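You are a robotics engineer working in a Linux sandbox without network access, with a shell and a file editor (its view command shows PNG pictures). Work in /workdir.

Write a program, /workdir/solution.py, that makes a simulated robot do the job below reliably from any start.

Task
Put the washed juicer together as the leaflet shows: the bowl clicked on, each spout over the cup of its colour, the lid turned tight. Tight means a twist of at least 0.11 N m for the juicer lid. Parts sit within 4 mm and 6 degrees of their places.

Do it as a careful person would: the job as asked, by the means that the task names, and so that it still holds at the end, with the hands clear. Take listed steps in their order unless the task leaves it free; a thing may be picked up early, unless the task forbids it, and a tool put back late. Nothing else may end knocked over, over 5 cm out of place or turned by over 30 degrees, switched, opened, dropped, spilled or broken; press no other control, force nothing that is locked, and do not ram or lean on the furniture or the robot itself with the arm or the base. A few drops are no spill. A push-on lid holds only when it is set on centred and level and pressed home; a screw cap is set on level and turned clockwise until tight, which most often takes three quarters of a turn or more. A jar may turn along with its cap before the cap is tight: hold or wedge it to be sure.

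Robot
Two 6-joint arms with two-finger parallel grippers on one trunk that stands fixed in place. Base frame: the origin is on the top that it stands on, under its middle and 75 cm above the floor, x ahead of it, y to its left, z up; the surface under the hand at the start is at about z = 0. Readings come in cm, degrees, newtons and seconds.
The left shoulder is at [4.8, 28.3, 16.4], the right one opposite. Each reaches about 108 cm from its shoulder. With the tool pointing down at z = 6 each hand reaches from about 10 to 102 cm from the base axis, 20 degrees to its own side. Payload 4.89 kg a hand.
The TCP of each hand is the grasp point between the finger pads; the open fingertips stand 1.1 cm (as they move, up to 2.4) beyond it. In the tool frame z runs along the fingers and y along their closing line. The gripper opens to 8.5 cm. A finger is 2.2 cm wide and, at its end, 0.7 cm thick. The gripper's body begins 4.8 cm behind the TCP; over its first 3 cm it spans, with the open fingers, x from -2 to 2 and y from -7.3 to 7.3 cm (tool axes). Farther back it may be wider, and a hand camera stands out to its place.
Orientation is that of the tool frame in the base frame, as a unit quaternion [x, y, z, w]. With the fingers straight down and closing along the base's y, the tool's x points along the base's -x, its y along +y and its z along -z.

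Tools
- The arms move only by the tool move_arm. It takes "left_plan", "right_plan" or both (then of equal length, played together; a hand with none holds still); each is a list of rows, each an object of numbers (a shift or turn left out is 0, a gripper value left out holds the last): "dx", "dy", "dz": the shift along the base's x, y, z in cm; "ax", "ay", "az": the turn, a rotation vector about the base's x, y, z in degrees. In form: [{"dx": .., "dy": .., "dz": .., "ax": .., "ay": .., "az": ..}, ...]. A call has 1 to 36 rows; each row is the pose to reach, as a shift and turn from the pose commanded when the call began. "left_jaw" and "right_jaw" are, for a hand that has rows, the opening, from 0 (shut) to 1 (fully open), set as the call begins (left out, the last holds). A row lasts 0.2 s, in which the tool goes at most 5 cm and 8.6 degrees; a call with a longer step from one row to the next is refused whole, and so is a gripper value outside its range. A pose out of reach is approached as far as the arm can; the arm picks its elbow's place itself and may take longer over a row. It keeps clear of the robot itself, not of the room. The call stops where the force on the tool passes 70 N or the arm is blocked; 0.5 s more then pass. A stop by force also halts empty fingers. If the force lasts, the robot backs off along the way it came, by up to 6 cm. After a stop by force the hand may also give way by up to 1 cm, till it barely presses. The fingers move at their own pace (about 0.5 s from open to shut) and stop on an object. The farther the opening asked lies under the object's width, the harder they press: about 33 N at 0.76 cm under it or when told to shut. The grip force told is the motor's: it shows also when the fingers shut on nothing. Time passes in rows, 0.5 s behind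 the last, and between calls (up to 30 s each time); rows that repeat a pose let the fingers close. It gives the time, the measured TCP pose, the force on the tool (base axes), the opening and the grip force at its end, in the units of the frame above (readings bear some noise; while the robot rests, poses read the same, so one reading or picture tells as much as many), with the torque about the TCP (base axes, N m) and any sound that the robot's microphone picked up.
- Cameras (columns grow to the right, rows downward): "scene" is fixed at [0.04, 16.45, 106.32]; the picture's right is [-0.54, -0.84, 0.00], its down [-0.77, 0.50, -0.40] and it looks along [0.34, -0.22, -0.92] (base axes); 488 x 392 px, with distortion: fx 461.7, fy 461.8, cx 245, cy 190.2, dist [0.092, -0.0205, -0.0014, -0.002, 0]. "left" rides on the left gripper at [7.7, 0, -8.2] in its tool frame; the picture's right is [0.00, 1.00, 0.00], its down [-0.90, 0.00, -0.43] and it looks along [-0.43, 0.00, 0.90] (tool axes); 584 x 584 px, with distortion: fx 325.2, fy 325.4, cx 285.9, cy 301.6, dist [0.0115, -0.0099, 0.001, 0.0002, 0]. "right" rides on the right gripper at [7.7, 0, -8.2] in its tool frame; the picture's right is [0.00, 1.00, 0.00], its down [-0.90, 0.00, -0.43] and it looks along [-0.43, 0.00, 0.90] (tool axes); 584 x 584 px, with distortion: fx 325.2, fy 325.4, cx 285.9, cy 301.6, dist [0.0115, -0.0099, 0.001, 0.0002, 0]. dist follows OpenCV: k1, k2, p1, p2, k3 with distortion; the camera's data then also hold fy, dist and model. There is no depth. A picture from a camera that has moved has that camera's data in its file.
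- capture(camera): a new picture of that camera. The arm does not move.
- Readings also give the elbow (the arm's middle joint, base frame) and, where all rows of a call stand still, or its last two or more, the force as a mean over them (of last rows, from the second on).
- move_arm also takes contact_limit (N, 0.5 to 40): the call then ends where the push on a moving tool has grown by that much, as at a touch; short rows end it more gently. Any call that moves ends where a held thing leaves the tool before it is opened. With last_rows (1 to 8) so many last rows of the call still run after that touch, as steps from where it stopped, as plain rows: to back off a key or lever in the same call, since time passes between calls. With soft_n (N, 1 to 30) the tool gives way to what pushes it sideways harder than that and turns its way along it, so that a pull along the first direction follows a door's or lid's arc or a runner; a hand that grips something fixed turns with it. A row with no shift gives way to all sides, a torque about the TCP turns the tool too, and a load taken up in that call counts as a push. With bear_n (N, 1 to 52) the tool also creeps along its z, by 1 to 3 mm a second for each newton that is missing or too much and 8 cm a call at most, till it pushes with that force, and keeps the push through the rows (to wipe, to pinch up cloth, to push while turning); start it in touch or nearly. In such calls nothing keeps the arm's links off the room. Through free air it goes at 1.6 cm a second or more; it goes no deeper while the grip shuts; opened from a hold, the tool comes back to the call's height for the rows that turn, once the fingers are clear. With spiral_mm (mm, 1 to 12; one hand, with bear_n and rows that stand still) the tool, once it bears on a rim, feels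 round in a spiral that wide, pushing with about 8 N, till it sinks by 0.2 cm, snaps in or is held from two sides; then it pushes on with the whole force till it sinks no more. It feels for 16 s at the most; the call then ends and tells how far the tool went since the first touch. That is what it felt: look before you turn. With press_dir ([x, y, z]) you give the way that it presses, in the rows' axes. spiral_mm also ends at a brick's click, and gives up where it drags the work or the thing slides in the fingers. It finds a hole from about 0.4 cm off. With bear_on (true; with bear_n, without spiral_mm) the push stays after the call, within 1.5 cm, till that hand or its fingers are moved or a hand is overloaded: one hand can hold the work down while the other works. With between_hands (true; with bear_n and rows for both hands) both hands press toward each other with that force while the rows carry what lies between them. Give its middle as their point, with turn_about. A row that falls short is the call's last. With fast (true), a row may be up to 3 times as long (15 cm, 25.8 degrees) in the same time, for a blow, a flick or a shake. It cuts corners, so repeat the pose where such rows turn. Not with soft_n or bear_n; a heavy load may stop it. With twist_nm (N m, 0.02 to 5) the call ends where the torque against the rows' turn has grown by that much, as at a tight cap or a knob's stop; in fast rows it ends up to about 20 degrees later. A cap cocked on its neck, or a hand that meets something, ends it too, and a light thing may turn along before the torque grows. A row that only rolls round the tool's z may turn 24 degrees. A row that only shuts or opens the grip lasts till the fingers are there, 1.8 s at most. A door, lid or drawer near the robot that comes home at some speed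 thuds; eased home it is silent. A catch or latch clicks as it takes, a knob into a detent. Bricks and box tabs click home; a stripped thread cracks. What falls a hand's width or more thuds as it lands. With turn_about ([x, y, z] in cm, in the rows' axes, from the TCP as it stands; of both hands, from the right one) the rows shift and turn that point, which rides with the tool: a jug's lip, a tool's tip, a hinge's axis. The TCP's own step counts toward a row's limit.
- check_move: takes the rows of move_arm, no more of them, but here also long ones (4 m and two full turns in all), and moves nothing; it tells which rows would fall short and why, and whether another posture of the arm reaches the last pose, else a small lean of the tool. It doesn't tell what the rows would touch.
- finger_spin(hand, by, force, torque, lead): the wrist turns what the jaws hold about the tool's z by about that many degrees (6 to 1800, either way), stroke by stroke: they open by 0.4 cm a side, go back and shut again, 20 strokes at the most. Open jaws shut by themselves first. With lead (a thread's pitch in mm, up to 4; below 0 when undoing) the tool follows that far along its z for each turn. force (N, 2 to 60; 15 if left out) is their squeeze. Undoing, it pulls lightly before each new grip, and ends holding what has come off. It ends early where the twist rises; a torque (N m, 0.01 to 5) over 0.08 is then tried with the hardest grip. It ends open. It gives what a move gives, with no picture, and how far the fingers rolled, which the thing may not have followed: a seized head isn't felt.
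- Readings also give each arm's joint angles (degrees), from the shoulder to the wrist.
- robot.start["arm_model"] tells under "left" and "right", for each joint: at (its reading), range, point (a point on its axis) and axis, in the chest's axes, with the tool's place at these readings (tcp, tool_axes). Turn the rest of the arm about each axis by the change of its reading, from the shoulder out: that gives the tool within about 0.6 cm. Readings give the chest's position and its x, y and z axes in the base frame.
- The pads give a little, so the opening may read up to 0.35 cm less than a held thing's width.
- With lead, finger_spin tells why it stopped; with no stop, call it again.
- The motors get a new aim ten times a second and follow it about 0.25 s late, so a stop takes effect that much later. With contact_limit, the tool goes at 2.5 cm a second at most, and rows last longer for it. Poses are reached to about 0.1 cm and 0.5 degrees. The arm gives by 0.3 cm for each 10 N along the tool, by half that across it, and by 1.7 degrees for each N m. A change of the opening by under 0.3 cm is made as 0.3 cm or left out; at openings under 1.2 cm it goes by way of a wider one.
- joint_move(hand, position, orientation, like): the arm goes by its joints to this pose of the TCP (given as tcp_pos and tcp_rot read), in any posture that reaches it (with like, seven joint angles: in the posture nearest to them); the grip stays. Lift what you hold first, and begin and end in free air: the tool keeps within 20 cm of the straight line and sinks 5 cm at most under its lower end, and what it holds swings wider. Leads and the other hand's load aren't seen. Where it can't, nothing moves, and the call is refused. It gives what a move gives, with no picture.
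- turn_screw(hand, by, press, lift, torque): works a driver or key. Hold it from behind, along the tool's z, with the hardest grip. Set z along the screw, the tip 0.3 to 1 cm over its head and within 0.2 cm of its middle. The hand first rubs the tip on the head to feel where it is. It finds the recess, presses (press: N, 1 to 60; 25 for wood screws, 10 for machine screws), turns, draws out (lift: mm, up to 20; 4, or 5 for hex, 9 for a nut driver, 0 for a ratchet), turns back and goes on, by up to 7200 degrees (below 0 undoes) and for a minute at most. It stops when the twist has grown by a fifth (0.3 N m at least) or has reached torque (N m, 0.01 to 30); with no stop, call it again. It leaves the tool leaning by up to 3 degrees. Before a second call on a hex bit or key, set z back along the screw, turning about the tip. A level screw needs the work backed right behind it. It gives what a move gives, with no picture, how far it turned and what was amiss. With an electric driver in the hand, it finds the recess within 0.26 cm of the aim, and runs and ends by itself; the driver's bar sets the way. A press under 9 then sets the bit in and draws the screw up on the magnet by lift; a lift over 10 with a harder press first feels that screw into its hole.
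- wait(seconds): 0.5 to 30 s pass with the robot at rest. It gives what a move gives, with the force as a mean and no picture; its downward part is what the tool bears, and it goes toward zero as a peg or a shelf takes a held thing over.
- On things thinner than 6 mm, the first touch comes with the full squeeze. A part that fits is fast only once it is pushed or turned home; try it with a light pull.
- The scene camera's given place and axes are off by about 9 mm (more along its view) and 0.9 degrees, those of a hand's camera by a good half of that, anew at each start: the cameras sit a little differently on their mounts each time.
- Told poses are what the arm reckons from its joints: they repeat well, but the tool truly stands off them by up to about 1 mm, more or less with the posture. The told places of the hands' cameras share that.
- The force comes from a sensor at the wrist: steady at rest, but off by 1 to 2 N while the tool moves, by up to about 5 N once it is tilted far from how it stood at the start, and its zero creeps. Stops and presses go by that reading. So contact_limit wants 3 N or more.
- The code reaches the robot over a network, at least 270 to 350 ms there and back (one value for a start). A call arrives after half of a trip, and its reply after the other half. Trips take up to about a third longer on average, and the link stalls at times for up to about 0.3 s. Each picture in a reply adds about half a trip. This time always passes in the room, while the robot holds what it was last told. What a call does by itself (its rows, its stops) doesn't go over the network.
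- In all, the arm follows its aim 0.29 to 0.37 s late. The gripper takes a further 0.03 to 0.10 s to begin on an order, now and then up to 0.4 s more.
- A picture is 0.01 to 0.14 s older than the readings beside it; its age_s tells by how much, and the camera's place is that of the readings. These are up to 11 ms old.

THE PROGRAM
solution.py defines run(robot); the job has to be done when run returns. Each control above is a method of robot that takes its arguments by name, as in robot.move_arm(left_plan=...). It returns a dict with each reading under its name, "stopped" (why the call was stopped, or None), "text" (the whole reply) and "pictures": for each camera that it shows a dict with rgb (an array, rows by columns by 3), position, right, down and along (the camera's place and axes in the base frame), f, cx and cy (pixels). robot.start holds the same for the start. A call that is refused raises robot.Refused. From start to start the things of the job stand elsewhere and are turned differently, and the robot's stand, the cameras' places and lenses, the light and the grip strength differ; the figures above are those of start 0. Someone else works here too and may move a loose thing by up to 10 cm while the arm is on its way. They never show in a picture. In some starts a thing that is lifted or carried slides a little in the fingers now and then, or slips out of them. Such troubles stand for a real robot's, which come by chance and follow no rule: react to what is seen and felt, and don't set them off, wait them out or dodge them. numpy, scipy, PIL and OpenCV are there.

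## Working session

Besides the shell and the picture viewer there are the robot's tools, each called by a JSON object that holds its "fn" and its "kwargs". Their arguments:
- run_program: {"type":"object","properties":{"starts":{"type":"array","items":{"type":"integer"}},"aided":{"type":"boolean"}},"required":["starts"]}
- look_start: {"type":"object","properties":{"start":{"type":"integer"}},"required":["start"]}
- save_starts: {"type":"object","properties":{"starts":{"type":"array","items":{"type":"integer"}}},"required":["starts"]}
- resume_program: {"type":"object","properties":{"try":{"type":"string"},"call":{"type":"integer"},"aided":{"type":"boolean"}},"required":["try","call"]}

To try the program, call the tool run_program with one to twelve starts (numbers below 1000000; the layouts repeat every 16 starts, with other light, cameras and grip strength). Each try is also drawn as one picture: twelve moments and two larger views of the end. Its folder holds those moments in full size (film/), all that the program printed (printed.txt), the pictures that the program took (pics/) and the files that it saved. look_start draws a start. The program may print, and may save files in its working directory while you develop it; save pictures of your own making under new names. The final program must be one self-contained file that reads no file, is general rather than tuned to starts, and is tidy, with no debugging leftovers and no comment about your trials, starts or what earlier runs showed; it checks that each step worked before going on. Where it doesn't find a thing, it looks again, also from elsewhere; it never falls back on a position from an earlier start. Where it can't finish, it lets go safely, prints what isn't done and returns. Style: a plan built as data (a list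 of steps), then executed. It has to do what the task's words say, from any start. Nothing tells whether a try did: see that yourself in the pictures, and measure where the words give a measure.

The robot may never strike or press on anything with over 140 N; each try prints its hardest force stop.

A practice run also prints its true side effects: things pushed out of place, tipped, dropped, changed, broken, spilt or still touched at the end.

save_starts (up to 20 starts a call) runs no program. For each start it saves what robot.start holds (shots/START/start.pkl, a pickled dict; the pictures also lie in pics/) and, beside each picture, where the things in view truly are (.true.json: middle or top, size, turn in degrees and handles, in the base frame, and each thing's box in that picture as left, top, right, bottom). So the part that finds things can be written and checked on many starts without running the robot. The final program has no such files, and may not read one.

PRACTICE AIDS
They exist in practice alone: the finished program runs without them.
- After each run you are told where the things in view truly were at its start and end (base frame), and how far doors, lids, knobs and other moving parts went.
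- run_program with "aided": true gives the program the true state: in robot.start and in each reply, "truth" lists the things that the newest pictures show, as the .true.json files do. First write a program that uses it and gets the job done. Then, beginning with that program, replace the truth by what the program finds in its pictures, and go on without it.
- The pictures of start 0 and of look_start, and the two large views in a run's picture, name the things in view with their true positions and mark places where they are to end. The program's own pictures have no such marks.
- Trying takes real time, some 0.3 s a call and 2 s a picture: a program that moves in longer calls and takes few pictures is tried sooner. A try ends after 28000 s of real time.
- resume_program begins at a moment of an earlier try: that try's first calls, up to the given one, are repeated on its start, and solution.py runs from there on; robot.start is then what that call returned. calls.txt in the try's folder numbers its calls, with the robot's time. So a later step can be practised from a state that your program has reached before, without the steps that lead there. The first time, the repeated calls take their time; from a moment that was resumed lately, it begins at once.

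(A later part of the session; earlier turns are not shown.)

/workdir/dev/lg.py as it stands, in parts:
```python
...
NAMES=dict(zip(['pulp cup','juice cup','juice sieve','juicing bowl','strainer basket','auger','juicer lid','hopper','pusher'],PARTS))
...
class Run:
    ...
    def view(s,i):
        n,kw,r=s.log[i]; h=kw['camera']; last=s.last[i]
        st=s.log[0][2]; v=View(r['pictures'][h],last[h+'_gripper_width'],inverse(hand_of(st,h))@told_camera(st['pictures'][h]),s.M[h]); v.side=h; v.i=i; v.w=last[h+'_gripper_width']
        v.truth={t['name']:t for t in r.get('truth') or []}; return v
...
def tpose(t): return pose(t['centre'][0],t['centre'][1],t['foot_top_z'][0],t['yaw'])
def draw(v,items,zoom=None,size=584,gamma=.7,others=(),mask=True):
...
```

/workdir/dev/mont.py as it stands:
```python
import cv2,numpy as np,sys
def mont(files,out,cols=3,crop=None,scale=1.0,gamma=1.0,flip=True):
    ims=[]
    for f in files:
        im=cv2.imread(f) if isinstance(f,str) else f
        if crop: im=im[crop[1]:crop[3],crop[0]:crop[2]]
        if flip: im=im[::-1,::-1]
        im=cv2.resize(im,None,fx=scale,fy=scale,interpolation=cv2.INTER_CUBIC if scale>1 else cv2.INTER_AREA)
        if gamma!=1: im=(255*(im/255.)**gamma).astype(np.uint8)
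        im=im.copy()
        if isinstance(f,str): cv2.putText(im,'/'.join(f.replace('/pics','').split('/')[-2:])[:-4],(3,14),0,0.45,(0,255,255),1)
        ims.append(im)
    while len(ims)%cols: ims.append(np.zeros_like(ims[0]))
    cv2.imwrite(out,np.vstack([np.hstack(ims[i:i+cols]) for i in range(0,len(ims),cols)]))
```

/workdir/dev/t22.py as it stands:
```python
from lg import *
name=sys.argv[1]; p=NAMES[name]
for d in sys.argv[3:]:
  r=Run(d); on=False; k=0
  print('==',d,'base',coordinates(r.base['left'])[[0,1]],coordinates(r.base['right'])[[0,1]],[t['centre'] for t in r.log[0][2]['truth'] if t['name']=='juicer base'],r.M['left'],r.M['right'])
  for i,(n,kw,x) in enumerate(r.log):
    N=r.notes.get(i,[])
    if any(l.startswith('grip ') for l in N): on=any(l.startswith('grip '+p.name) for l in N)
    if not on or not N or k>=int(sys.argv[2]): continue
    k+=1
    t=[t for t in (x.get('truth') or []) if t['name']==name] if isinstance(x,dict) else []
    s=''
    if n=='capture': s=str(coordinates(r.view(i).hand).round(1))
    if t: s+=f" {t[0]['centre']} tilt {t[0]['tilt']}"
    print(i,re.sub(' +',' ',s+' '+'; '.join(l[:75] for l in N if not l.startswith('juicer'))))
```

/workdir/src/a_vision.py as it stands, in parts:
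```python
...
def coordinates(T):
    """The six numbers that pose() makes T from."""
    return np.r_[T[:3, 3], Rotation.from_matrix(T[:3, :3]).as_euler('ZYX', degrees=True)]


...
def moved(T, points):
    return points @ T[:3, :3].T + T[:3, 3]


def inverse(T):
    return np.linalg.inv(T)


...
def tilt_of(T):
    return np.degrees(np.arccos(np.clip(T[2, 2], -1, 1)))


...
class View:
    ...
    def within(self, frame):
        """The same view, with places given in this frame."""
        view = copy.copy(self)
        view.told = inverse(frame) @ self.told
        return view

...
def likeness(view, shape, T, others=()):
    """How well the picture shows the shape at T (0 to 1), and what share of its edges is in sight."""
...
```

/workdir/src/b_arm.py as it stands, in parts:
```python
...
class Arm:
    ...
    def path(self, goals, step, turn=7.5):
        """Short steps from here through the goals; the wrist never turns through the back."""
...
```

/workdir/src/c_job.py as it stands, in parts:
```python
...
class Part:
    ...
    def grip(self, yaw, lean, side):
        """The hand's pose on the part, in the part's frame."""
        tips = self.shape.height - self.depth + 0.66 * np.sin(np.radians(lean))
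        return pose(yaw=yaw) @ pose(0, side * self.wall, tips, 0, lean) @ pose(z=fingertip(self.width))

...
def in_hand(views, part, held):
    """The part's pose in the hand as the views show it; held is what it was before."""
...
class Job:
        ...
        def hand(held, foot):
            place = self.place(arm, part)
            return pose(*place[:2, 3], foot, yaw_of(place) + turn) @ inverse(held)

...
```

```bash
cd /workdir; cat src/a_vision.py
```

```text
import copy
import re
from dataclasses import dataclass
from itertools import product

import cv2
import numpy as np
from scipy.optimize import least_squares
from scipy.spatial.transform import Rotation

# ---------------------------------------------------------------- poses (4 x 4 matrices; cm, degrees)

X, Y, Z, TILT_X, TILT_Y, YAW = range(6)


def pose(x=0.0, y=0.0, z=0.0, yaw=0.0, lean=0.0, roll=0.0):
    T = np.eye(4)
    T[:3, :3] = Rotation.from_euler('ZYX', [yaw, lean, roll], degrees=True).as_matrix()
    T[:3, 3] = x, y, z
    return T


def coordinates(T):
    """The six numbers that pose() makes T from."""
    return np.r_[T[:3, 3], Rotation.from_matrix(T[:3, :3]).as_euler('ZYX', degrees=True)]


def nudged(T, change):
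    """T shifted by change[:3] and turned about its own origin by the rotation vector change[3:]."""
    T = T.copy()
    T[:3, :3] = cv2.Rodrigues(np.radians(np.array(change[3:], float)))[0] @ T[:3, :3]
    T[:3, 3] += change[:3]
    return T


def shifted(T, x=0.0, y=0.0, z=0.0):
    return pose(x, y, z) @ T


def moved(T, points):
    return points @ T[:3, :3].T + T[:3, 3]


def inverse(T):
    return np.linalg.inv(T)


def heading(angle):
    return np.array([np.cos(np.radians(angle)), np.sin(np.radians(angle))])


def wrapped(angle):
    return (angle + 180) % 360 - 180


def yaw_of(T):
    return np.degrees(np.arctan2(T[1, 0], T[0, 0]))


def tilt_of(T):
    return np.degrees(np.arccos(np.clip(T[2, 2], -1, 1)))


def apart(A, B):
    return np.linalg.norm(A[:2, 3] - B[:2, 3])


# ---------------------------------------------------------------- shapes


def circle(r, z, x=0.0):
    """Points and tangents of a level circle."""
    a = np.linspace(0, 2 * np.pi, int(20 + 8 * r), endpoint=False)
    return np.c_[x + r * np.cos(a), r * np.sin(a), 0 * a + z], np.c_[-np.sin(a), np.cos(a), 0 * a]


def line(start, end):
    """Points and tangents of a straight edge."""
    run = np.subtract(end, start)
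    length = np.linalg.norm(run)
    steps = np.linspace(0.1, 0.9, int(5 + 1.5 * length))[:, None]
    return start + steps * run, np.tile(run / length, (len(steps), 1))


class Shape:
    """A round body that stands on its origin.

    section: its outline as (radius, height) corners; rims: the corners that show as circles;
    backs: those that show only on the side away from the camera; flanks: the stretches of the
    outline that show as silhouettes; pipes: (start, end, radius) of tubes on it; extra: any other edges.
    """

    def __init__(self, section, rims, backs=(), flanks=(), pipes=(), extra=(), clear=False):
        self.section, self.flanks, self.pipes, self.clear = np.array(section, float), flanks, pipes, clear
        self.radius, self.height = self.section.max(0)
        self.curves = [circle(*rim) for rim in rims] + list(extra)
        self.backs = [circle(*rim) for rim in backs]
        self.solid = np.zeros((260, 140), np.uint8)
        cv2.fillPoly(self.solid, [np.int32(self.section * 20)], 1)
        self.solid[:, 1:] = cv2.erode(self.solid, np.ones((3, 3)), borderValue=0)[:, 1:]

    def edges(self, eye):
        """Points and tangents of all edges, with the silhouettes as seen from eye."""
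        curves = list(self.curves)
        for points, tangents in self.backs:
            away = (points * (eye - points))[:, :2].sum(1) < 0
            curves.append((points[away], tangents[away]))
        for (r0, z0), (r1, z1) in self.flanks:
            grazing = (r0 + (r1 - r0) / (z1 - z0) * (eye[2] - z0)) / (np.hypot(*eye[:2]) + 1e-9)
            for side in (-1, 1) if abs(grazing) < 0.9 else ():
                out = heading(np.degrees(np.arctan2(eye[1], eye[0]) + side * np.arccos(grazing)))
                curves.append(line([*(r0 * out), z0], [*(r1 * out), z1]))
        for start, end, radius in self.pipes:
            out = np.cross(np.subtract(end, start), eye - start)
            out *= radius / np.linalg.norm(out)
            curves += [line(start + side * out, end + side * out) for side in (-1, 1)]
        return [np.vstack(column) for column in zip(*curves)]

    def hides(self, points, eye):
        """Which of the points this body hides from eye."""
        ray = eye - points
        ray /= np.linalg.norm(ray, axis=1)[:, None]
        nearest = ((np.array([0, 0, self.height / 2]) - points) * ray).sum(1)
        half = np.hypot(self.radius, self.height / 2)
        along = np.maximum(nearest[:, None] + np.arange(-half, half, 0.12), 0.2)
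        x, y, z = (np.float32(points[:, [i]] + along * ray[:, [i]]) * 20 for i in range(3))
        return cv2.remap(self.solid, np.hypot(x, y), z, cv2.INTER_NEAREST).any(1)

    def room(self, points):
        """How far the points stay from this body and from the space under it."""
        beyond = np.c_[np.hypot(points[:, 0], points[:, 1]), points[:, 2]][:, None] - self.section
        return np.linalg.norm(beyond.clip(0), axis=2).min()


class Assembly:
    """Several (shape, pose) members that are seen as one body, with its origin at the given pose."""

    clear = False

    def __init__(self, members, origin):
        self.members = [(shape, inverse(origin) @ T) for shape, T in members if shape.curves]
        self.height = max(T[2, 3] + shape.height for shape, T in members)

    def edges(self, eye):
        curves = []
        for shape, T in self.members:
            points, tangents = shape.edges(moved(inverse(T), eye))
            curves.append((moved(T, points), tangents @ T[:3, :3].T))
        return [np.vstack(column) for column in zip(*curves)]

    def hides(self, points, eye):
        return np.any([shape.hides(moved(inverse(T), points), moved(inverse(T), eye)) for shape, T in self.members], 0)


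RING_X = 9.79
BASE = Shape([(0, 0), (6.2, 0), (6.2, 5.5), (5.75, 7.95), (3.1, 7.95), (3.0, 8.7), (0.5, 8.7), (0.5, 11), (0, 11)],
             rims=[(3.08, 7.98)], backs=[(3.04, 8.55)],
             extra=[circle(r, 1.09, x) for r in (2.85, 3.12) for x in (-RING_X, RING_X)]
             + [line((x0, y, 0.54), (x1, y, 0.54)) for x0, x1 in ((-11.5, -5), (5, 9.5)) for y in (-3.99, 3.99)]
             + [line((-13.48, -2, 0.54), (-13.48, 2, 0.54))])
MOTOR = Shape(BASE.section, rims=[(3.08, 7.98), (5.65, 7.9), (6.2, 0.6)], backs=[(3.04, 8.55)],
              flanks=[((6.2, 0.6), (6.2, 5.5))])
PLATE = Shape([(0, 0), (3.8, 0), (3.8, 0.5), (0, 0.5)], rims=[])
CUP = Shape([(0, 0), (2.54, 0), (2.89, 6), (2.67, 6), (2.38, 0.38), (0, 0.38)],
            rims=[(2.54, 0), (2.89, 6), (2.67, 6), (2.38, 0.38)], flanks=[((2.54, 0), (2.89, 6))])
SIEVE = Shape([(0, 0), (2.1, 0), (2.4, 0.85), (2.95, 0.85), (2.95, 2), (2.62, 2), (1.88, 0.3), (0, 0.3)],
              rims=[(2.94, 0.85), (2.95, 1.99), (2.62, 1.98), (1.88, 0.31)])
BOWL = Shape([(0, 0), (5.45, 0), (5.55, 7.5), (5.17, 7.5), (5.1, 1.4), (0, 1.4)],
             rims=[(5.55, 7.45), (5.17, 7.5), (3.83, 1.42), (4.01, 1.91), (0.69, 1.4)], backs=[(4.27, 1.87)],
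             flanks=[((5.45, 0), (5.55, 7.5))], clear=True)
SPOUTS = Shape([(0, 0), (5.55, 0), (5.55, 7.5), (0, 7.5)], rims=[],
               pipes=[((5.7, 0, 2.25), (7.2, 0, 2.05), 0.62), ((7.2, 0, 2.05), (8.3, 0, 1.4), 0.62)],
               extra=[line((-6.1, y, 2.9), (-8.55, y, 2.3)) for y in (-1.23, 1.23)]
               + [line((-8.65, -1.2, 2.2), (-8.65, 1.2, 2.2))])
SPOUT_ROOM = Shape([(0, 0), (1.7, 0), (1.7, 3.2), (0, 3.2)], rims=[])
STRAINER = Shape([(3.26, 0), (3.65, 0), (4.7, 6.1), (4.93, 6.1), (4.93, 7.3), (4.5, 7.3), (4.4, 6.1)],
                 rims=[(3.26, 0), (3.65, 0), (4.93, 6.1), (4.92, 7.29), (4.5, 7.3)], flanks=[((3.65, 0), (4.7, 6.1))])
AUGER = Shape([(0, 0), (3.04, 0), (3.04, 0.45), (1.72, 5.17), (0.82, 5.35), (0.82, 7.4), (0, 7.4)],
              rims=[(3.04, 0), (1.72, 5.17), (0.87, 5.33), (0.81, 7.37)], backs=[(3.05, 0.45)],
              flanks=[((0.82, 5.35), (0.82, 7.4))])
LID = Shape([(0, 0), (6.1, 0), (6.1, 0.76), (5.42, 2.77), (2.26, 2.8), (2.26, 5.6), (2.65, 5.8), (2.65, 6.1),
             (2.26, 6.1), (2.26, 7.5), (0, 7.5)],
            rims=[(6.1, 0), (6.1, 0.76), (5.42, 2.77), (2.66, 5.8), (2.64, 6.09), (2.26, 7.45), (1.98, 7.46)],
            flanks=[((2.26, 2.9), (2.26, 5.6))])
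HOPPER = Shape([(2.3, 0), (2.65, 0), (2.65, 1.1), (4.55, 2.35), (4.56, 3.3), (4.22, 3.3), (4.2, 2.4), (2.28, 1.27)],
               rims=[(2.3, 0.2), (4.52, 2.36), (4.56, 3.27), (4.23, 3.27), (4.2, 2.37), (2.28, 1.27)])
PUSHER = Shape([(0, 0), (1.69, 0), (1.69, 4.75), (2.22, 4.75), (2.22, 5.15), (1.25, 5.15), (1.25, 8), (0, 8)],
               rims=[(1.69, 0.03), (2.22, 4.75), (2.21, 5.15), (1.18, 5.15), (1.05, 8.0)], backs=[(1.27, 7.75)],
               flanks=[((1.69, 0), (1.69, 4.75)), ((1.2, 5.15), (1.27, 7.7))])


def fingertip(width):
    """How far the fingertips stand beyond the TCP at this opening."""
    return 2.4 - 5.715 * (1 - np.sqrt(1 - (width / 11.43 - 0.105) ** 2))


def gripper_blocks(width):
    """The gripper as convex blocks in the hand's frame, each given by its corners."""
    tip, y = fingertip(width), width / 2
    pad = [(1.15, y - 0.05, tip), (1.15, y + 0.8, tip), (1.15, y - 0.05, tip - 3.9), (1.15, y + 1.3, tip - 3.9)]
    links = [(1.4, y + 0.4, tip - 3.7), (1.4, y + 2.0, tip - 3.5), (2.0, y + 0.3, tip - 4.3), (1.4, y + 2.5, tip - 4.2),
             (1.4, 4.6 + 0.6 * y, -6), (2.0, 0.4 * y, -7)]
    return [np.array([(front * x, side * y, -z) for x, y, z in block for front in (-1, 1)])
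            for block in (pad, links) for side in (-1, 1)]


def shows_spout(held):
    """Whether the hand's camera has a spout well in view when the bowl is held at this pose."""
    spouts = moved(held, np.array([(x, 0, 2.0) for x in (-7.3, 7.3)]))
    return abs(min(spouts, key=lambda spout: spout[0])[1]) < 7


def hand_points(width):
    """Points on the outside of the gripper, its camera and the wrist, in the hand's frame."""
    camera = [(x, y, z) for x, z in ((-10, 7.5), (-5.8, 6)) for y in (-2.5, 0, 2.5)]
    return np.vstack(gripper_blocks(width) + [camera] + [circle(4.5, z)[0][::5] for z in (8, 13, 18, 23)])


# ---------------------------------------------------------------- pictures

FINE = (0.15, 0.08, 0.06)


def told_camera(picture):
    T = pose(*picture['position'])
    T[:3, :3] = Rotation.from_matrix(np.array([picture['right'], picture['down'], picture['along']]).T).as_matrix()
    return T


class View:
    """One picture of a hand camera.

    seat is the camera's told pose on the hand, and mount the correction to it, shared by all that camera's views.
    """

    def __init__(self, picture, width, seat, mount):
        self.told, self.mount = told_camera(picture), mount
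        self.hand = self.told @ inverse(seat)
        self.focal = np.array([picture['f'], picture.get('fy', picture['f'])])
        self.centre = np.array([picture['cx'], picture['cy']])
        lens = np.array([[self.focal[0], 0, self.centre[0]], [0, self.focal[1], self.centre[1]], [0, 0, 1]])
        size = picture['rgb'].shape[1::-1]
        maps = cv2.initUndistortRectifyMap(lens, np.array(picture.get('dist', [0.0] * 5)), None, lens, size, cv2.CV_32F)
        rgb = cv2.remap(np.float32(picture['rgb']) / 255, *maps, cv2.INTER_CUBIC, borderMode=cv2.BORDER_REPLICATE)
        self.rgb = cv2.GaussianBlur(rgb.clip(0, 1), (0, 0), 0.7)
        self.tone = np.sqrt(self.rgb + 0.02)

        # How clearly an edge runs through each pixel, and which way, as a vector at twice its angle.
        gx, gy = (cv2.Sobel(self.tone, -1, *order) / 8 for order in ((1, 0), (0, 1)))
        xx, yy, xy = (cv2.GaussianBlur((a * b).sum(2), (0, 0), 1.0) for a, b in ((gx, gx), (gy, gy), (gx, gy)))
        self.faint = 0.004 + 1.5 * np.sqrt(np.percentile(xx + yy, 30))
        self.grain = np.dstack([yy - xx, -2 * xy]) / (xx + yy + self.faint ** 2)[..., None]

        self.open = np.zeros(size[::-1], np.uint8)
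        self.open[4:-4, 4:-4] = 1
        for block in gripper_blocks(width):
            cv2.fillConvexPoly(self.open, cv2.convexHull(np.int32(self.pixels(moved(self.hand, block)))), 0)
        self.open = cv2.erode(self.open, np.ones((5, 5)))
        self.grain *= self.open[..., None]

    def within(self, frame):
        """The same view, with places given in this frame."""
        view = copy.copy(self)
        view.told = inverse(frame) @ self.told
        return view

    def camera(self, change=0.0):
        return self.told @ nudged(np.eye(4), self.mount + change)

    def pixels(self, points, change=0.0):
        seen = moved(inverse(self.camera(change)), points)
        return seen[..., :2] / np.maximum(seen[..., 2:], 0.5) * self.focal + self.centre

    @staticmethod
    def read(image, pixels, how=cv2.INTER_LINEAR):
        return cv2.remap(image, np.float32(pixels).reshape(len(pixels), -1, 2), None, how)

    def in_sight(self, points, bodies=()):
        """Which of the points lie in the picture, hidden neither by the gripper nor by a (shape, pose) of bodies."""
        seen = self.read(self.open, self.pixels(points), cv2.INTER_NEAREST)[:, 0] > 0
        for shape, T in bodies:
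            if seen.any():
                back = inverse(T)
                seen[seen] = ~shape.hides(moved(back, points[seen]), moved(back, self.camera()[:3, 3]))
        return seen

    def outline(self, shape, T):
        """Points and tangents of those edges of the shape at T that it does not hide itself."""
        eye = moved(inverse(T), self.camera()[:3, 3])
        points, tangents = shape.edges(eye)
        keep = shape.clear | ~shape.hides(points, eye)
        return moved(T, points[keep]), tangents[keep] @ T[:3, :3].T

    def agreement(self, points, tangents, shifts):
        """For each shift of these edges, how well the picture's edges run along them (0 to 1)."""
        back = inverse(self.camera())
        seen = np.float32(moved(back, points))[None] + np.float32(shifts @ back[:3, :3].T)[:, None]
        way = np.float32(tangents @ back[:3, :3].T)
        depth = np.maximum(seen[..., 2], 0.5)
        u, v = seen[..., 0] / depth, seen[..., 1] / depth
        du, dv = way[:, 0] - u * way[:, 2], way[:, 1] - v * way[:, 2]
        (fx, fy), (cx, cy) = np.float32(self.focal), np.float32(self.centre)
        u, v = u * fx + cx, v * fy + cy
        grain = cv2.remap(self.grain, u, v, cv2.INTER_LINEAR)
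        match = (grain[..., 0] * (du * du - dv * dv) + grain[..., 1] * 2 * du * dv) / (du * du + dv * dv + 1e-9)
        shown = cv2.remap(self.open, u, v, cv2.INTER_NEAREST).sum(1)
        return match.sum(1) / np.maximum(shown, 0.6 * len(points))

    def edges_across(self, pixels, normals, reach):
        """Offsets and strengths of the edges that cross the normals through these pixels."""
        steps = np.arange(-reach - 1, reach + 1.1, 0.5)
        lines = pixels[:, None] + steps[:, None] * normals[:, None]
        sideways = normals[:, None, ::-1] * (1, -1)
        tone = sum(self.read(self.tone, lines + k * sideways, cv2.INTER_CUBIC) for k in (-1, 0, 1)) / 3
        slope = np.linalg.norm(tone[:, 2:] - tone[:, :-2], axis=2)
        before, here, after = slope[:, :-2], slope[:, 1:-1], slope[:, 2:]
        peak = (here >= before) & (here > after)
        offsets = steps[2:-2] + peak * 0.25 * (before - after) / np.minimum(before - 2 * here + after, -1e-9)
        return offsets, peak * here ** 2 / (here ** 2 + (2.5 * self.faint) ** 2)

    def warmth(self, points):
        """How orange the picture is at these points: about 0 for grey, over 0.3 for orange and brown."""
        red, _, blue = self.read(self.rgb, self.pixels(points))[:, 0].T
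        return (red - blue) / (red + blue + 0.04)


def fit(views, shape, T, free=(X, Y), others=(), spreads=FINE, calibrate=False):
    """Refines the free coordinates of the pose T until the shape's edges lie on those of the views.

    Edges count as far off as the spreads say (cm). With calibrate the camera's mount is refined too.
    Returns the pose and the share of the edges in sight that were found.
    """
    changes = np.eye(12)[list(free) + [6, 7, 8, 9, 10, 11] * calibrate]
    stiffness = np.diag(changes @ ([1, 1, 1, 0.05, 0.05, 0.05] + [1] * 6))
    found = 0.0
    for spread in spreads:
        rates, offsets, strengths, widths = [], [], [], []
        scale = max(view.focal[0] / np.linalg.norm(view.camera()[:3, 3] - T[:3, 3] - T[:3, 2] * shape.height / 2)
                    for view in views)
        for view in views:
            points, tangents = view.outline(shape, T)
            seen = view.in_sight(points, others)
            if seen.sum() < 8:
                continue
            points, pixels = points[seen], view.pixels(points[seen])
            normals = (view.pixels(points + 0.01 * tangents[seen]) - pixels)[:, ::-1] * (1, -1)
            normals /= np.linalg.norm(normals, axis=1)[:, None] + 1e-12
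            own = moved(inverse(T), points)
            varied = [view.pixels(moved(nudged(T, 0.01 * c[:6]), own), 0.01 * c[6:]) for c in changes]
            rates.append(((varied - pixels) * normals).sum(2).T / 0.01)
            offset, strength = view.edges_across(pixels, normals, np.ceil(2.5 * spread * scale + 1))
            offsets.append(offset)
            strengths.append(strength)
            distance = np.linalg.norm(points - view.camera()[:3, 3], axis=1)
            widths.append(np.maximum(spread * view.focal[0] / distance, 0.6))
        if not rates:
            return T, 0.0
        rates, offsets, strengths, widths = map(np.concatenate, (rates, offsets, strengths, widths))
        step = np.zeros(len(changes))
        for _ in range(10):
            pull = strengths * np.exp(-0.5 * ((offsets - (rates @ step)[:, None]) / widths[:, None]) ** 2)
            total = pull.sum(1) + 1e-9
            weight = total / (total + 0.2)
            aim = (pull * offsets).sum(1) / total
            step = np.linalg.solve(rates.T * weight @ rates + stiffness, rates.T @ (weight * aim))
        change = step @ changes
        T, found = nudged(T, change[:6]), np.minimum(total, 1).mean()
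        views[0].mount += change[6:]
    return T, found


def grid(*halves, step):
    """Shifts that fill a box of these half widths."""
    axes = [np.arange(-round(half / step), round(half / step) + 1) * step for half in halves]
    return np.stack(np.meshgrid(*axes, indexing='ij'), -1).reshape(-1, len(halves))


def sweep(view, shape, middle, half, count=4, tile=9.0, step=0.3):
    """The places within half (x, y) of the pose middle where the picture looks most like the shape."""
    shifts = grid(tile / 2, tile / 2, 0, step=step)
    hits = []
    for corner in grid(*half, 0, step=tile):
        T = shifted(middle, *corner)
        if view.in_sight(moved(T, grid(4, 4, 0, step=4) + (0, 0, shape.height / 2))).any():
            points, tangents = view.outline(shape, T)
            score = view.agreement(points[::2], tangents[::2], shifts)
            hits.append((score.max(), shifted(T, *shifts[score.argmax()])))
    best = []
    for score, T in sorted(hits, key=lambda hit: -hit[0]):
        if len(best) < count and all(apart(T, other) > 2 for other in best):
            best.append(T)
    return best


def likeness(view, shape, T, others=()):
    """How well the picture shows the shape at T (0 to 1), and what share of its edges is in sight."""
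    points, tangents = view.outline(shape, T)
    seen = view.in_sight(points, others) if len(points) else np.zeros(1, bool)
    if seen.sum() < 8:
        return 0.0, 0.0
    return float(view.agreement(points[seen], tangents[seen], np.zeros((1, 3)))[0]), seen.mean()


def settle(views, shape, poses, half, others=()):
    """The pose, within half (x, y, z) of one of these poses, where the pictures are most like the shape."""
    shifts = grid(*half, step=0.2)
    best, top = poses[0], 0.0
    for T in poses:
        score = np.zeros(len(shifts))
        for view in views:
            points, tangents = view.outline(shape, T)
            seen = view.in_sight(points, others)
            if seen.sum() >= 8:
                score += view.agreement(points[seen], tangents[seen], shifts)
        if score.max() > top:
            best, top = shifted(T, *shifts[score.argmax()]), score.max()
    return best


def turned(T, yaws=(0,), leans=(0,), rolls=(0,)):
    return [T @ pose(0, 0, 0, *angles) for angles in product(yaws, leans, rolls)]


def reconsider(views, shape, expected, rivals, half, free, others=()):
    """The expected pose, unless the pictures clearly favour one near the rivals; and its likeness."""
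    rival = fit(views, shape, settle(views, shape, rivals, half, others), free, others)[0]
    kept, new = (np.mean([likeness(view, shape, T, others)[0] for view in views]) for T in (expected, rival))
    note('reconsider', kept, new, coordinates(inverse(expected) @ rival))
    return (rival, new) if new > kept + 0.05 else (expected, kept)


def spouts_aligned(views, T, yaws):
    """The bowl's pose T, turned about its axis (by about one of the yaws) so that x points along the orange spout."""
    views = [view.within(T) for view in views]
    tube = np.array([(x, 0, 3.9 - 0.2 * x) for x in np.arange(6, 8.1, 0.5)])

    def support(turn):
        points = moved(turn, tube)
        edges = sum(np.prod(likeness(view, SPOUTS, turn)) for view in views)
        return edges + sum((view.warmth(points).clip(0, 0.5) * view.in_sight(points)).mean() for view in views)

    return T @ fit(views, SPOUTS, max((pose(yaw=yaw) for yaw in yaws), key=support), (YAW,))[0]


def relocate(view, shape, T):
    """The pose T of a standing shape, or a new one if the picture plainly shows it elsewhere."""
    def score(T):
        return np.prod(np.minimum(likeness(view, shape, T), (1, 0.6))) / 0.6

    if score(T) > 0.55:
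        return T
    guesses = [guess for start in turned(T, range(-24, 25, 4)) for guess in sweep(view, shape, start, (9, 9), count=1)]
    best = max((fit([view], shape, guess, (X, Y, YAW))[0] for guess in guesses), key=score, default=T)
    note('relocate', score(T), score(best), coordinates(inverse(T) @ best))
    return best if score(best) > max(0.6, score(T) + 0.15) else T


def find_base(view):
    """The pose of the juicer's base in the picture, or None. Its x axis points to the orange ring."""
    ring = circle(2.98, 1.0, RING_X)[0]
    best, top = None, 0.55
    for T in sweep(view, MOTOR, pose(*view.camera()[:2, 3]), (27, 27), count=3):
        T = fit([view], MOTOR, T, (X, Y, Z), spreads=(0.25, *FINE))[0]
        T = max(turned(T, range(0, 360, 3)), key=lambda T: view.warmth(moved(T, ring)).clip(0, 0.5).mean())
        T = fit([view], BASE, settle([view], BASE, turned(T, range(-12, 13, 2)), (0.4, 0.4, 0.8)), (X, Y, Z, YAW))[0]
        score = likeness(view, BASE, T)[0]
        if score > top and abs(T[2, 3]) < 3:
            best, top = shifted(T, z=-T[2, 3]), score
    return best


def calibrate(views, guess):
    """Corrects the camera's mount from several views of the base. Returns the base's pose, or None."""
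    points = BASE.edges(np.array([0, 0, 30.0]))[0][::5]
    seen = []
    for view in views:
        T = settle([view], BASE, turned(guess, (-1.5, 0, 1.5)), (2, 2, 2.4))
        seen.append(view.pixels(moved(fit([view], BASE, T, (X, Y, Z, YAW))[0], points)))

    def errors(x):
        world = moved(pose(x[6], x[7], 0, x[8]), points)
        return np.concatenate([(view.pixels(world, x[:6]) - pixels).ravel() for view, pixels in zip(views, seen)])

    x = least_squares(errors, [0] * 6 + [*guess[:2, 3], yaw_of(guess)], loss='soft_l1').x
    before = views[0].mount.copy()
    views[0].mount += x[:6]
    T = fit(views, BASE, pose(x[6], x[7], 0, x[8]), (X, Y, YAW), spreads=(0.1, 0.06, 0.05, 0.05), calibrate=True)[0]
    if min(likeness(view, BASE, T)[0] for view in views) < 0.55:
        views[0].mount[:] = before
        return None
    return T
```

```bash
cd /workdir/dev; python3 t22.py 'juice cup' 40 019_start39 | cut -c1-220; cat > t32.py <<'E'
from lg import *
r=Run(sys.argv[1]); name=sys.argv[2]; p=NAMES[name]
ims=[]
for i in map(int,sys.argv[3:]):
    v=r.view(i); t=v.truth.get(name); print(i,t and {k:t[k] for k in('centre','foot_top_z','tilt')}, v.truth.get('juice cup',{}).get('centre'))
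    ims.append(draw(v,[(p.shape,tpose(t))],zoom=1.8,size=450))
cv2.imwrite('/tmp/a.png',np.hstack(ims))
E
python3 t32.py 019_start39 'juice sieve' 96 98 104; sed -n '/^93 /,/^104 /p' ../runs/019_start39/trace.txt | cut -c1-200
```

```text
== 019_start39 base [33.61  3.72] [33.63  3.66] [[33.7, 3.5, 5.5]] [ 0.75  0.09  0.49 -0.05 -0.25 -0.01] [ 0.15 -0.31 -0.03 -0.53  0.09 -0.2 ]
64  [29.9, -18.6, 3.4] tilt 0 grip juice cup right 4.93 0 0 [0, 165] 2
66 [ 29.9 -18.5 10.2 0.3 -0. 0.1] [29.9, -18.6, 3.4] tilt 0 confirm juice cup 0.9 [ 29.82 -18.45 0.42 0. 0. 0. ] [-0.06 -0
69 [ 29.8 -18.4 6.2 0.3 -0.3 -0.2] [29.9, -18.6, 3.4] tilt 0 confirm juice cup 0.89 [ 29.82 -18.43 0.38 0. 0. 0. ] [-0.01 
72  [29.9, -18.4, 3.4] tilt 0 shut 5.73
75 [30.4 0.8 19.2 5.9 0. 0.1] [30.4, 0.9, 16.4] tilt 1 reconsider 0.73 0.74 [-0.01 0. 0.01 0. -0.03 0. ]
77 [24.3 0.1 11.9 5.9 1.3 -0.4] [24.2, 0.1, 9.1] tilt 1 reconsider 0.75 0.72 [ 0.29 0. -0.16 0. -1.46 0. ]
80  [24.4, 0.2, 3.7] tilt 1 lowered juice cup True -0.2 [ 0.02 -0.04] 5.73
83 [28.5 0.6 16.4 5.9 -0.1 -0.3] [24.4, 0.2, 3.7] tilt 0 reconsider 0.96 0.96 [ 0.01 0. 0.03 0. -0.1 0.02]; check juice cup 0.96 [ 9.84 -0.21 0.7 0. 0. 0. ]
96 {'centre': [30.4, 1.0, 14.5], 'foot_top_z': [13.5, 15.6], 'tilt': 1} [24.4, 0.2, 3.7]
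98 {'centre': [24.1, 0.3, 9.4], 'foot_top_z': [8.2, 10.5], 'tilt': 3} [24.4, 0.2, 3.7]
104 {'centre': [24.1, 0.4, 7.4], 'foot_top_z': [5.5, 9.2], 'tilt': 12} [24.4, 0.2, 3.7]
93 t=192.3 r p=[36.44, -32.41, 3.25] yaw=0.0 F=[-0.1, -0.6, 0.4] T=[0.09, -0.01, 0.02] w=5.89 {'right_jaw': 0.0} 
   # shut 5.89
94 t=196.8 r p=[36.52, -32.45, 11.31] yaw=-0.0 F=[-0.1, 0.1, -0.2] T=[-0.01, -0.02, -0.01] w=5.89 {'contact_limit': 15} 
95 t=200.2 r p=[30.29, 0.98, 16.4] yaw=6.0 F=[-0.7, -0.6, 0.0] T=[0.1, -0.11, 0.01] w=5.89 {} 
96 capture 
   # reconsider 0.71 0.71 [ 0.04  0.   -0.04  0.   -0.27  0.  ]
   # juicer 0.92 0.67
97 t=202.8 r p=[24.08, 0.23, 11.22] yaw=5.9 F=[-0.4, 0.4, -0.4] T=[-0.05, -0.04, 0.03] w=5.89 {} 
98 capture 
   # reconsider 0.74 0.74 [-0.    0.    0.01  0.   -0.05  0.  ]
99 t=204.7 r p=[24.15, 0.32, 11.22] yaw=5.9 F=[-0.8, -0.6, -0.5] T=[0.09, -0.1, 0.02] w=5.89 {} 
100 t=207.1 r p=[24.02, 0.32, 9.83] yaw=6.4 F=[-0.4, -0.1, 0.3] T=[0.02, -0.05, 0.01] w=5.85 {'contact_limit': 4} 
101 t=209.3 r p=[24.01, 0.35, 9.42] yaw=5.9 F=[0.1, -0.6, 1.6] T=[0.08, 0.01, 0.01] w=5.85 {'contact_limit': 4} stopped in row 7 (right hand): the force on the tool changed by as much as was asked; th
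   # lowered sieve True 0.3 [-0.05  0.05] 5.85
102 t=211.4 r p=[24.01, 0.36, 9.41] yaw=5.9 F=[0.2, -0.2, 0.7] T=[0.04, 0.01, 0.0] w=7.64 {'right_jaw': 0.89} 
103 t=213.2 r p=[28.3, 0.7, 16.53] yaw=5.8 F=[-1.0, -0.3, -0.2] T=[0.04, -0.15, 0.0] w=7.64 {} 
104 capture 
```

View /tmp/a.png

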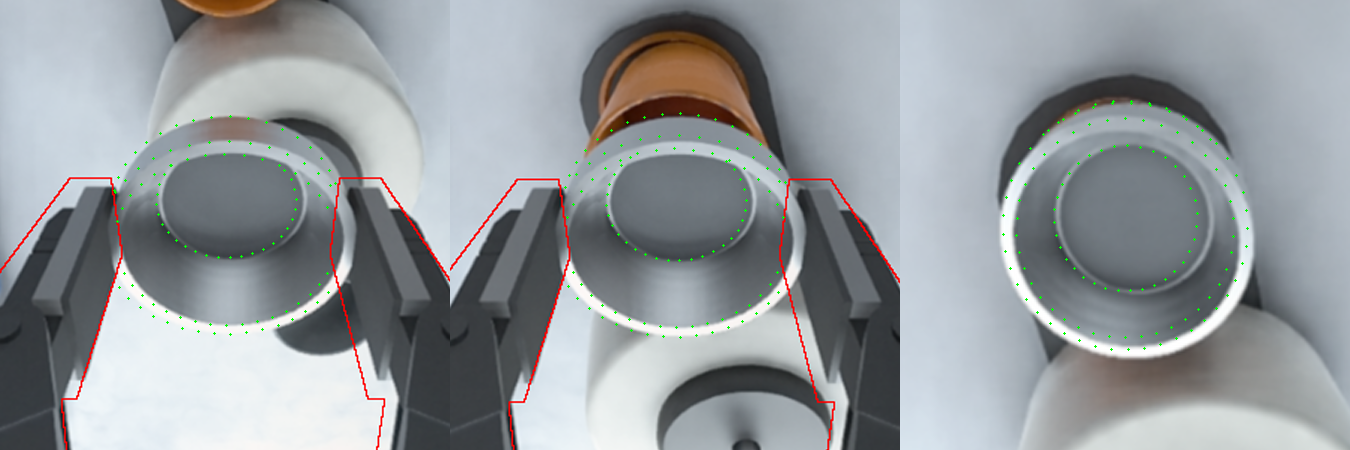

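```bash
cd /workdir/dev; cat t28.py; cat t29.py
```

```text
from lg import *
from multiprocessing import Pool
C=[c for c in pickle.load(open('/tmp/carries.pkl','rb')) if c['d'].startswith('012') and (len(sys.argv)<2 or c['p'] in sys.argv[1:])]
P={p.name:p for p in PARTS}
def job(d):
    r=Run(d); out=[]
    for c in C:
        if c['d']!=d or len(c['v'])<2: continue
        p=P[c['p']]; H=inverse(p.grip(*c['g'])); V=[r.view(x[0]) for x in c['v'][:2]]
        mid=np.array([0,0,p.shape.height/2]); true=np.mean([x[1] for x in c['v'][:2]],0)
        try: T=in_hand(V,p,H)
        except Trouble: out.append((c['p'],d,np.full(3,9.),np.zeros(3),0,0,0)); continue
        W=[v.within(v.hand) for v in V]
        out.append((c['p'],d,moved(T,mid)-true,moved(H,mid)-true,tilt_of(inverse(H)@T),c['v'][1][2],np.mean([likeness(v,p.shape,T)[0] for v in W])))
    return out
with Pool(2) as pool: R=sum(pool.map(job,sorted({c['d'] for c in C})),[])
for n in P:
    L=[x for x in R if x[0]==n]
    if not L: continue
    E=np.array([x[2] for x in L]); N=np.array([x[3] for x in L])
    print(n,len(L),'fit mean',E.mean(0),'sd',E.std(0),'max',abs(E).max(0),'| nominal mean',N.mean(0),'sd',N.std(0),'max',abs(N).max(0),'tilt',np.array([x[4] for x in L]).round(0).max(),max(x[5] for x in L),'score %.2f'%min(x[6] for x in L))
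from lg import *
res={}
for d in sorted(sum([glob.glob('/workdir/runs/'+a) for a in sys.argv[1:]],[])):
    r=Run(d)
    for i,L in r.notes.items():
        for l in L:
            m=re.match(r'lowered (.*) (True|False) (\S+)',l)
            if not m: continue
            kw=r.log[i][1]; h='left' if 'left_plan' in kw else 'right'
            j=i
            while 'contact_limit' in r.log[j][1]: j-=1
            F0=np.array(r.log[j][2][h+'_force'])
            F=[np.linalg.norm((r.log[k][2][h+'_force']-F0)[:2]) for k in range(j+1,i+1)]
            res.setdefault(m[1],[]).append('%.0f/%.1f'%(max(F),float(m[3])))
for k,v in res.items(): print(k,' '.join(v).replace('0.','.'))
```

```bash
cd /workdir/dev; cat > t33.py <<'E'
# in-hand estimates against truth, per carry
from lg import *
from multiprocessing import Pool
import os
P={p.name:p for p in PARTS}; TN={p.name:n for n,p in NAMES.items()}
def carries(d):
    r=Run(d); out=[]; g=None; first=False
    for i in sorted(r.notes):
        for l in r.notes[i]:
            m=re.match(r'grip (.*) (left|right) \S+ (\d+) (\S+) \[(\d+), (\d+)\]',l)
            if m: g=P[m[1]],(int(m[5]),int(m[3]),int(m[4]))
            if l.startswith('juicer '):
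                nxt=[c for c in r.caps if c>i]
                if nxt and nxt[0]<=i+3: out.append((g[0],g[1],i,nxt[0]))
    return r,out
def job(d):
    r,C=carries(d); out=[]
    for p,g,i,j in C:
        if ONLY and p.name not in ONLY: continue
        H=inverse(p.grip(*g)); V=[r.view(i),r.view(j)]
        if any(TN[p.name] not in v.truth for v in V): continue
        mid=np.array([0,0,p.shape.height/2]); tr=[moved(inverse(v.hand),np.array(v.truth[TN[p.name]]['centre'])) for v in V]
        try: T=in_hand(V,p,H)
        except Trouble: out.append((p.name,d,i,np.full(3,9.),moved(H,mid)-tr[1],0,0,0)); continue
        W=[v.within(v.hand) for v in V]
        out.append((p.name,d,i,moved(T,mid)-tr[1],moved(H,mid)-tr[1],tilt_of(V[1].hand@T),V[1].truth[TN[p.name]]['tilt'],np.mean([likeness(v,p.shape,T)[0] for v in W])))
    return out
ONLY=[a for a in sys.argv[1:] if a in P]
if __name__=='__main__':
    D=sorted(os.path.basename(d) for a in sys.argv[1:] if a not in P for d in glob.glob('/workdir/runs/'+a))
    with Pool(2) as pool: R=sum(pool.map(job,D),[])
    for n in P:
        L=[x for x in R if x[0]==n]
        if not L: continue
        E=np.array([x[3] for x in L]); N=np.array([x[4] for x in L])
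        print(n,len(L),'fit med',np.median(E,0),'sd',E.std(0),'| nominal med',np.median(N,0),'sd',N.std(0))
        for x in L:
            if abs(x[3][:2]).max()>.24 or abs(x[3][2])>.35 or abs(x[4]).max()>.4 or abs(x[5]-x[6])>3: print('    ',x[1][4:],x[2],'fit',x[3],'nom',x[4],'tilt %.1f true %s score %.2f'%x[5:])
E
time python3 t33.py '018_*' '019_*'
```

```text
pulp cup 15 fit med [ 0.   -0.   -0.04] sd [0.1  0.05 0.06] | nominal med [-0.04 -0.    0.02] sd [0.11 0.05 0.05]
juice cup 15 fit med [-0.01 -0.   -0.02] sd [0.1  0.05 0.04] | nominal med [-0.04 -0.    0.06] sd [0.1  0.05 0.12]
sieve 22 fit med [0.01 0.02 0.01] sd [0.15 0.05 0.26] | nominal med [-0.06  0.02  0.03] sd [0.11 0.05 0.22]
     start20 110 fit [-0.18  0.09  0.35] nom [0.07 0.09 0.06] tilt 0.1 true 4 score 0.68
     start38 98 fit [-0.01 -0.06 -0.02] nom [ 0.02 -0.06 -0.53] tilt 0.2 true 1 score 0.83
     start33 96 fit [-0.17 -0.04  0.07] nom [-0.16 -0.04 -0.49] tilt 0.1 true 0 score 0.90
     start39 96 fit [ 0.33 -0.04 -0.52] nom [-0.08 -0.04 -0.12] tilt 0.1 true 3 score 0.74
     start39 119 fit [ 0.24  0.01 -0.33] nom [-0.09  0.01  0.1 ] tilt 0.4 true 3 score 0.73
     start39 142 fit [ 0.25  0.03 -0.42] nom [-0.2   0.03 -0.07] tilt 0.5 true 3 score 0.72
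     start39 165 fit [ 0.02  0.01 -0.69] nom [-0.21  0.01 -0.48] tilt 0.3 true 1 score 0.51
     start39 172 fit [ 0.23  0.02 -0.39] nom [-0.27  0.02 -0.51] tilt 0.4 true 3 score 0.70
     start39 195 fit [ 0.24  0.02 -0.45] nom [-0.17  0.02  0.14] tilt 1.4 true 1 score 0.67
bowl 15 fit med [-0.04  0.01  0.05] sd [0.09 0.1  0.03] | nominal med [0.   0.03 0.07] sd [0.09 0.05 0.09]
strainer basket 15 fit med [0.   0.04 0.01] sd [0.1  0.09 0.02] | nominal med [-0.01 -0.06  0.03] sd [0.07 0.05 0.12]
     start20 158 fit [0.01 0.29 0.01] nom [-0.1   0.06  0.04] tilt 0.2 true 0 score 0.77
     start37 141 fit [-0.26 -0.08 -0.  ] nom [-0.12 -0.11  0.01] tilt 0.2 true 0 score 0.77
     start44 147 fit [ 0.05 -0.01 -0.  ] nom [-0.16 -0.06  0.5 ] tilt 0.1 true 0 score 0.80
auger 15 fit med [ 0.01  0.02 -0.05] sd [0.1  0.05 0.08] | nominal med [-0.06  0.02  0.07] sd [0.1  0.05 0.05]
lid 16 fit med [ 0.04 -0.03  0.01] sd [0.09 0.09 0.09] | nominal med [ 0.08 -0.03  0.06] sd [0.09 0.09 0.08]
hopper 14 fit med [-0.04  0.05  0.05] sd [0.1  0.1  0.05] | nominal med [-0.07  0.18  0.24] sd [0.11 0.05 0.09]
pusher 16 fit med [-0.01  0.05  0.05] sd [0.11 0.06 0.12] | nominal med [-0.02  0.05  0.  ] sd [0.08 0.06 0.16]
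     start34 297 fit [ 0.15 -0.16  0.05] nom [-0.03 -0.16  0.55] tilt 0.3 true 2 score 0.49
real	0m11.654s
user	0m20.464s
sys	0m1.374s
```

```bash
cd /workdir/dev; cat > t34.py <<'E'
from t33 import *
ims=[]
for d,i in (('019_start39',96),('018_start20',110),('019_start33',96)):
    r,C=carries(d); p,g,i,j=[c for c in C if c[2]==i][0]
    H=inverse(p.grip(*g)); V=[r.view(i),r.view(j)]; T=in_hand(V,p,H); v=V[0]
    F=fit([w.within(w.hand) for w in V],p.shape,H,(X,Z))[0]
    print(coordinates(inverse(H)@T),coordinates(inverse(H)@F),[[round(likeness(w.within(w.hand),p.shape,A)[0],2) for w in V] for A in (H,T,F)])
    ims.append(np.vstack([draw(v,[(p.shape,v.hand@A)],zoom=1.2,size=500,mask=False) for A in (H,T)]))
cv2.imwrite('/tmp/a.png',np.hstack(ims))
E
python3 t34.py
```

```text
[ 0.46  0.   -0.4   0.   -2.64  0.  ] [ 0.19  0.   -0.19  0.    0.    0.  ] [[0.67, 0.74], [0.71, 0.77], [0.7, 0.74]]
[-0.19  0.    0.29  0.   -3.47  0.  ] [-0.3   0.    0.41  0.    0.    0.  ] [[0.6, 0.54], [0.72, 0.64], [0.67, 0.59]]
[-0.01  0.    0.55  0.    0.23  0.  ] [0.01 0.   0.54 0.   0.   0.  ] [[0.31, 0.31], [0.9, 0.89], [0.9, 0.89]]
```

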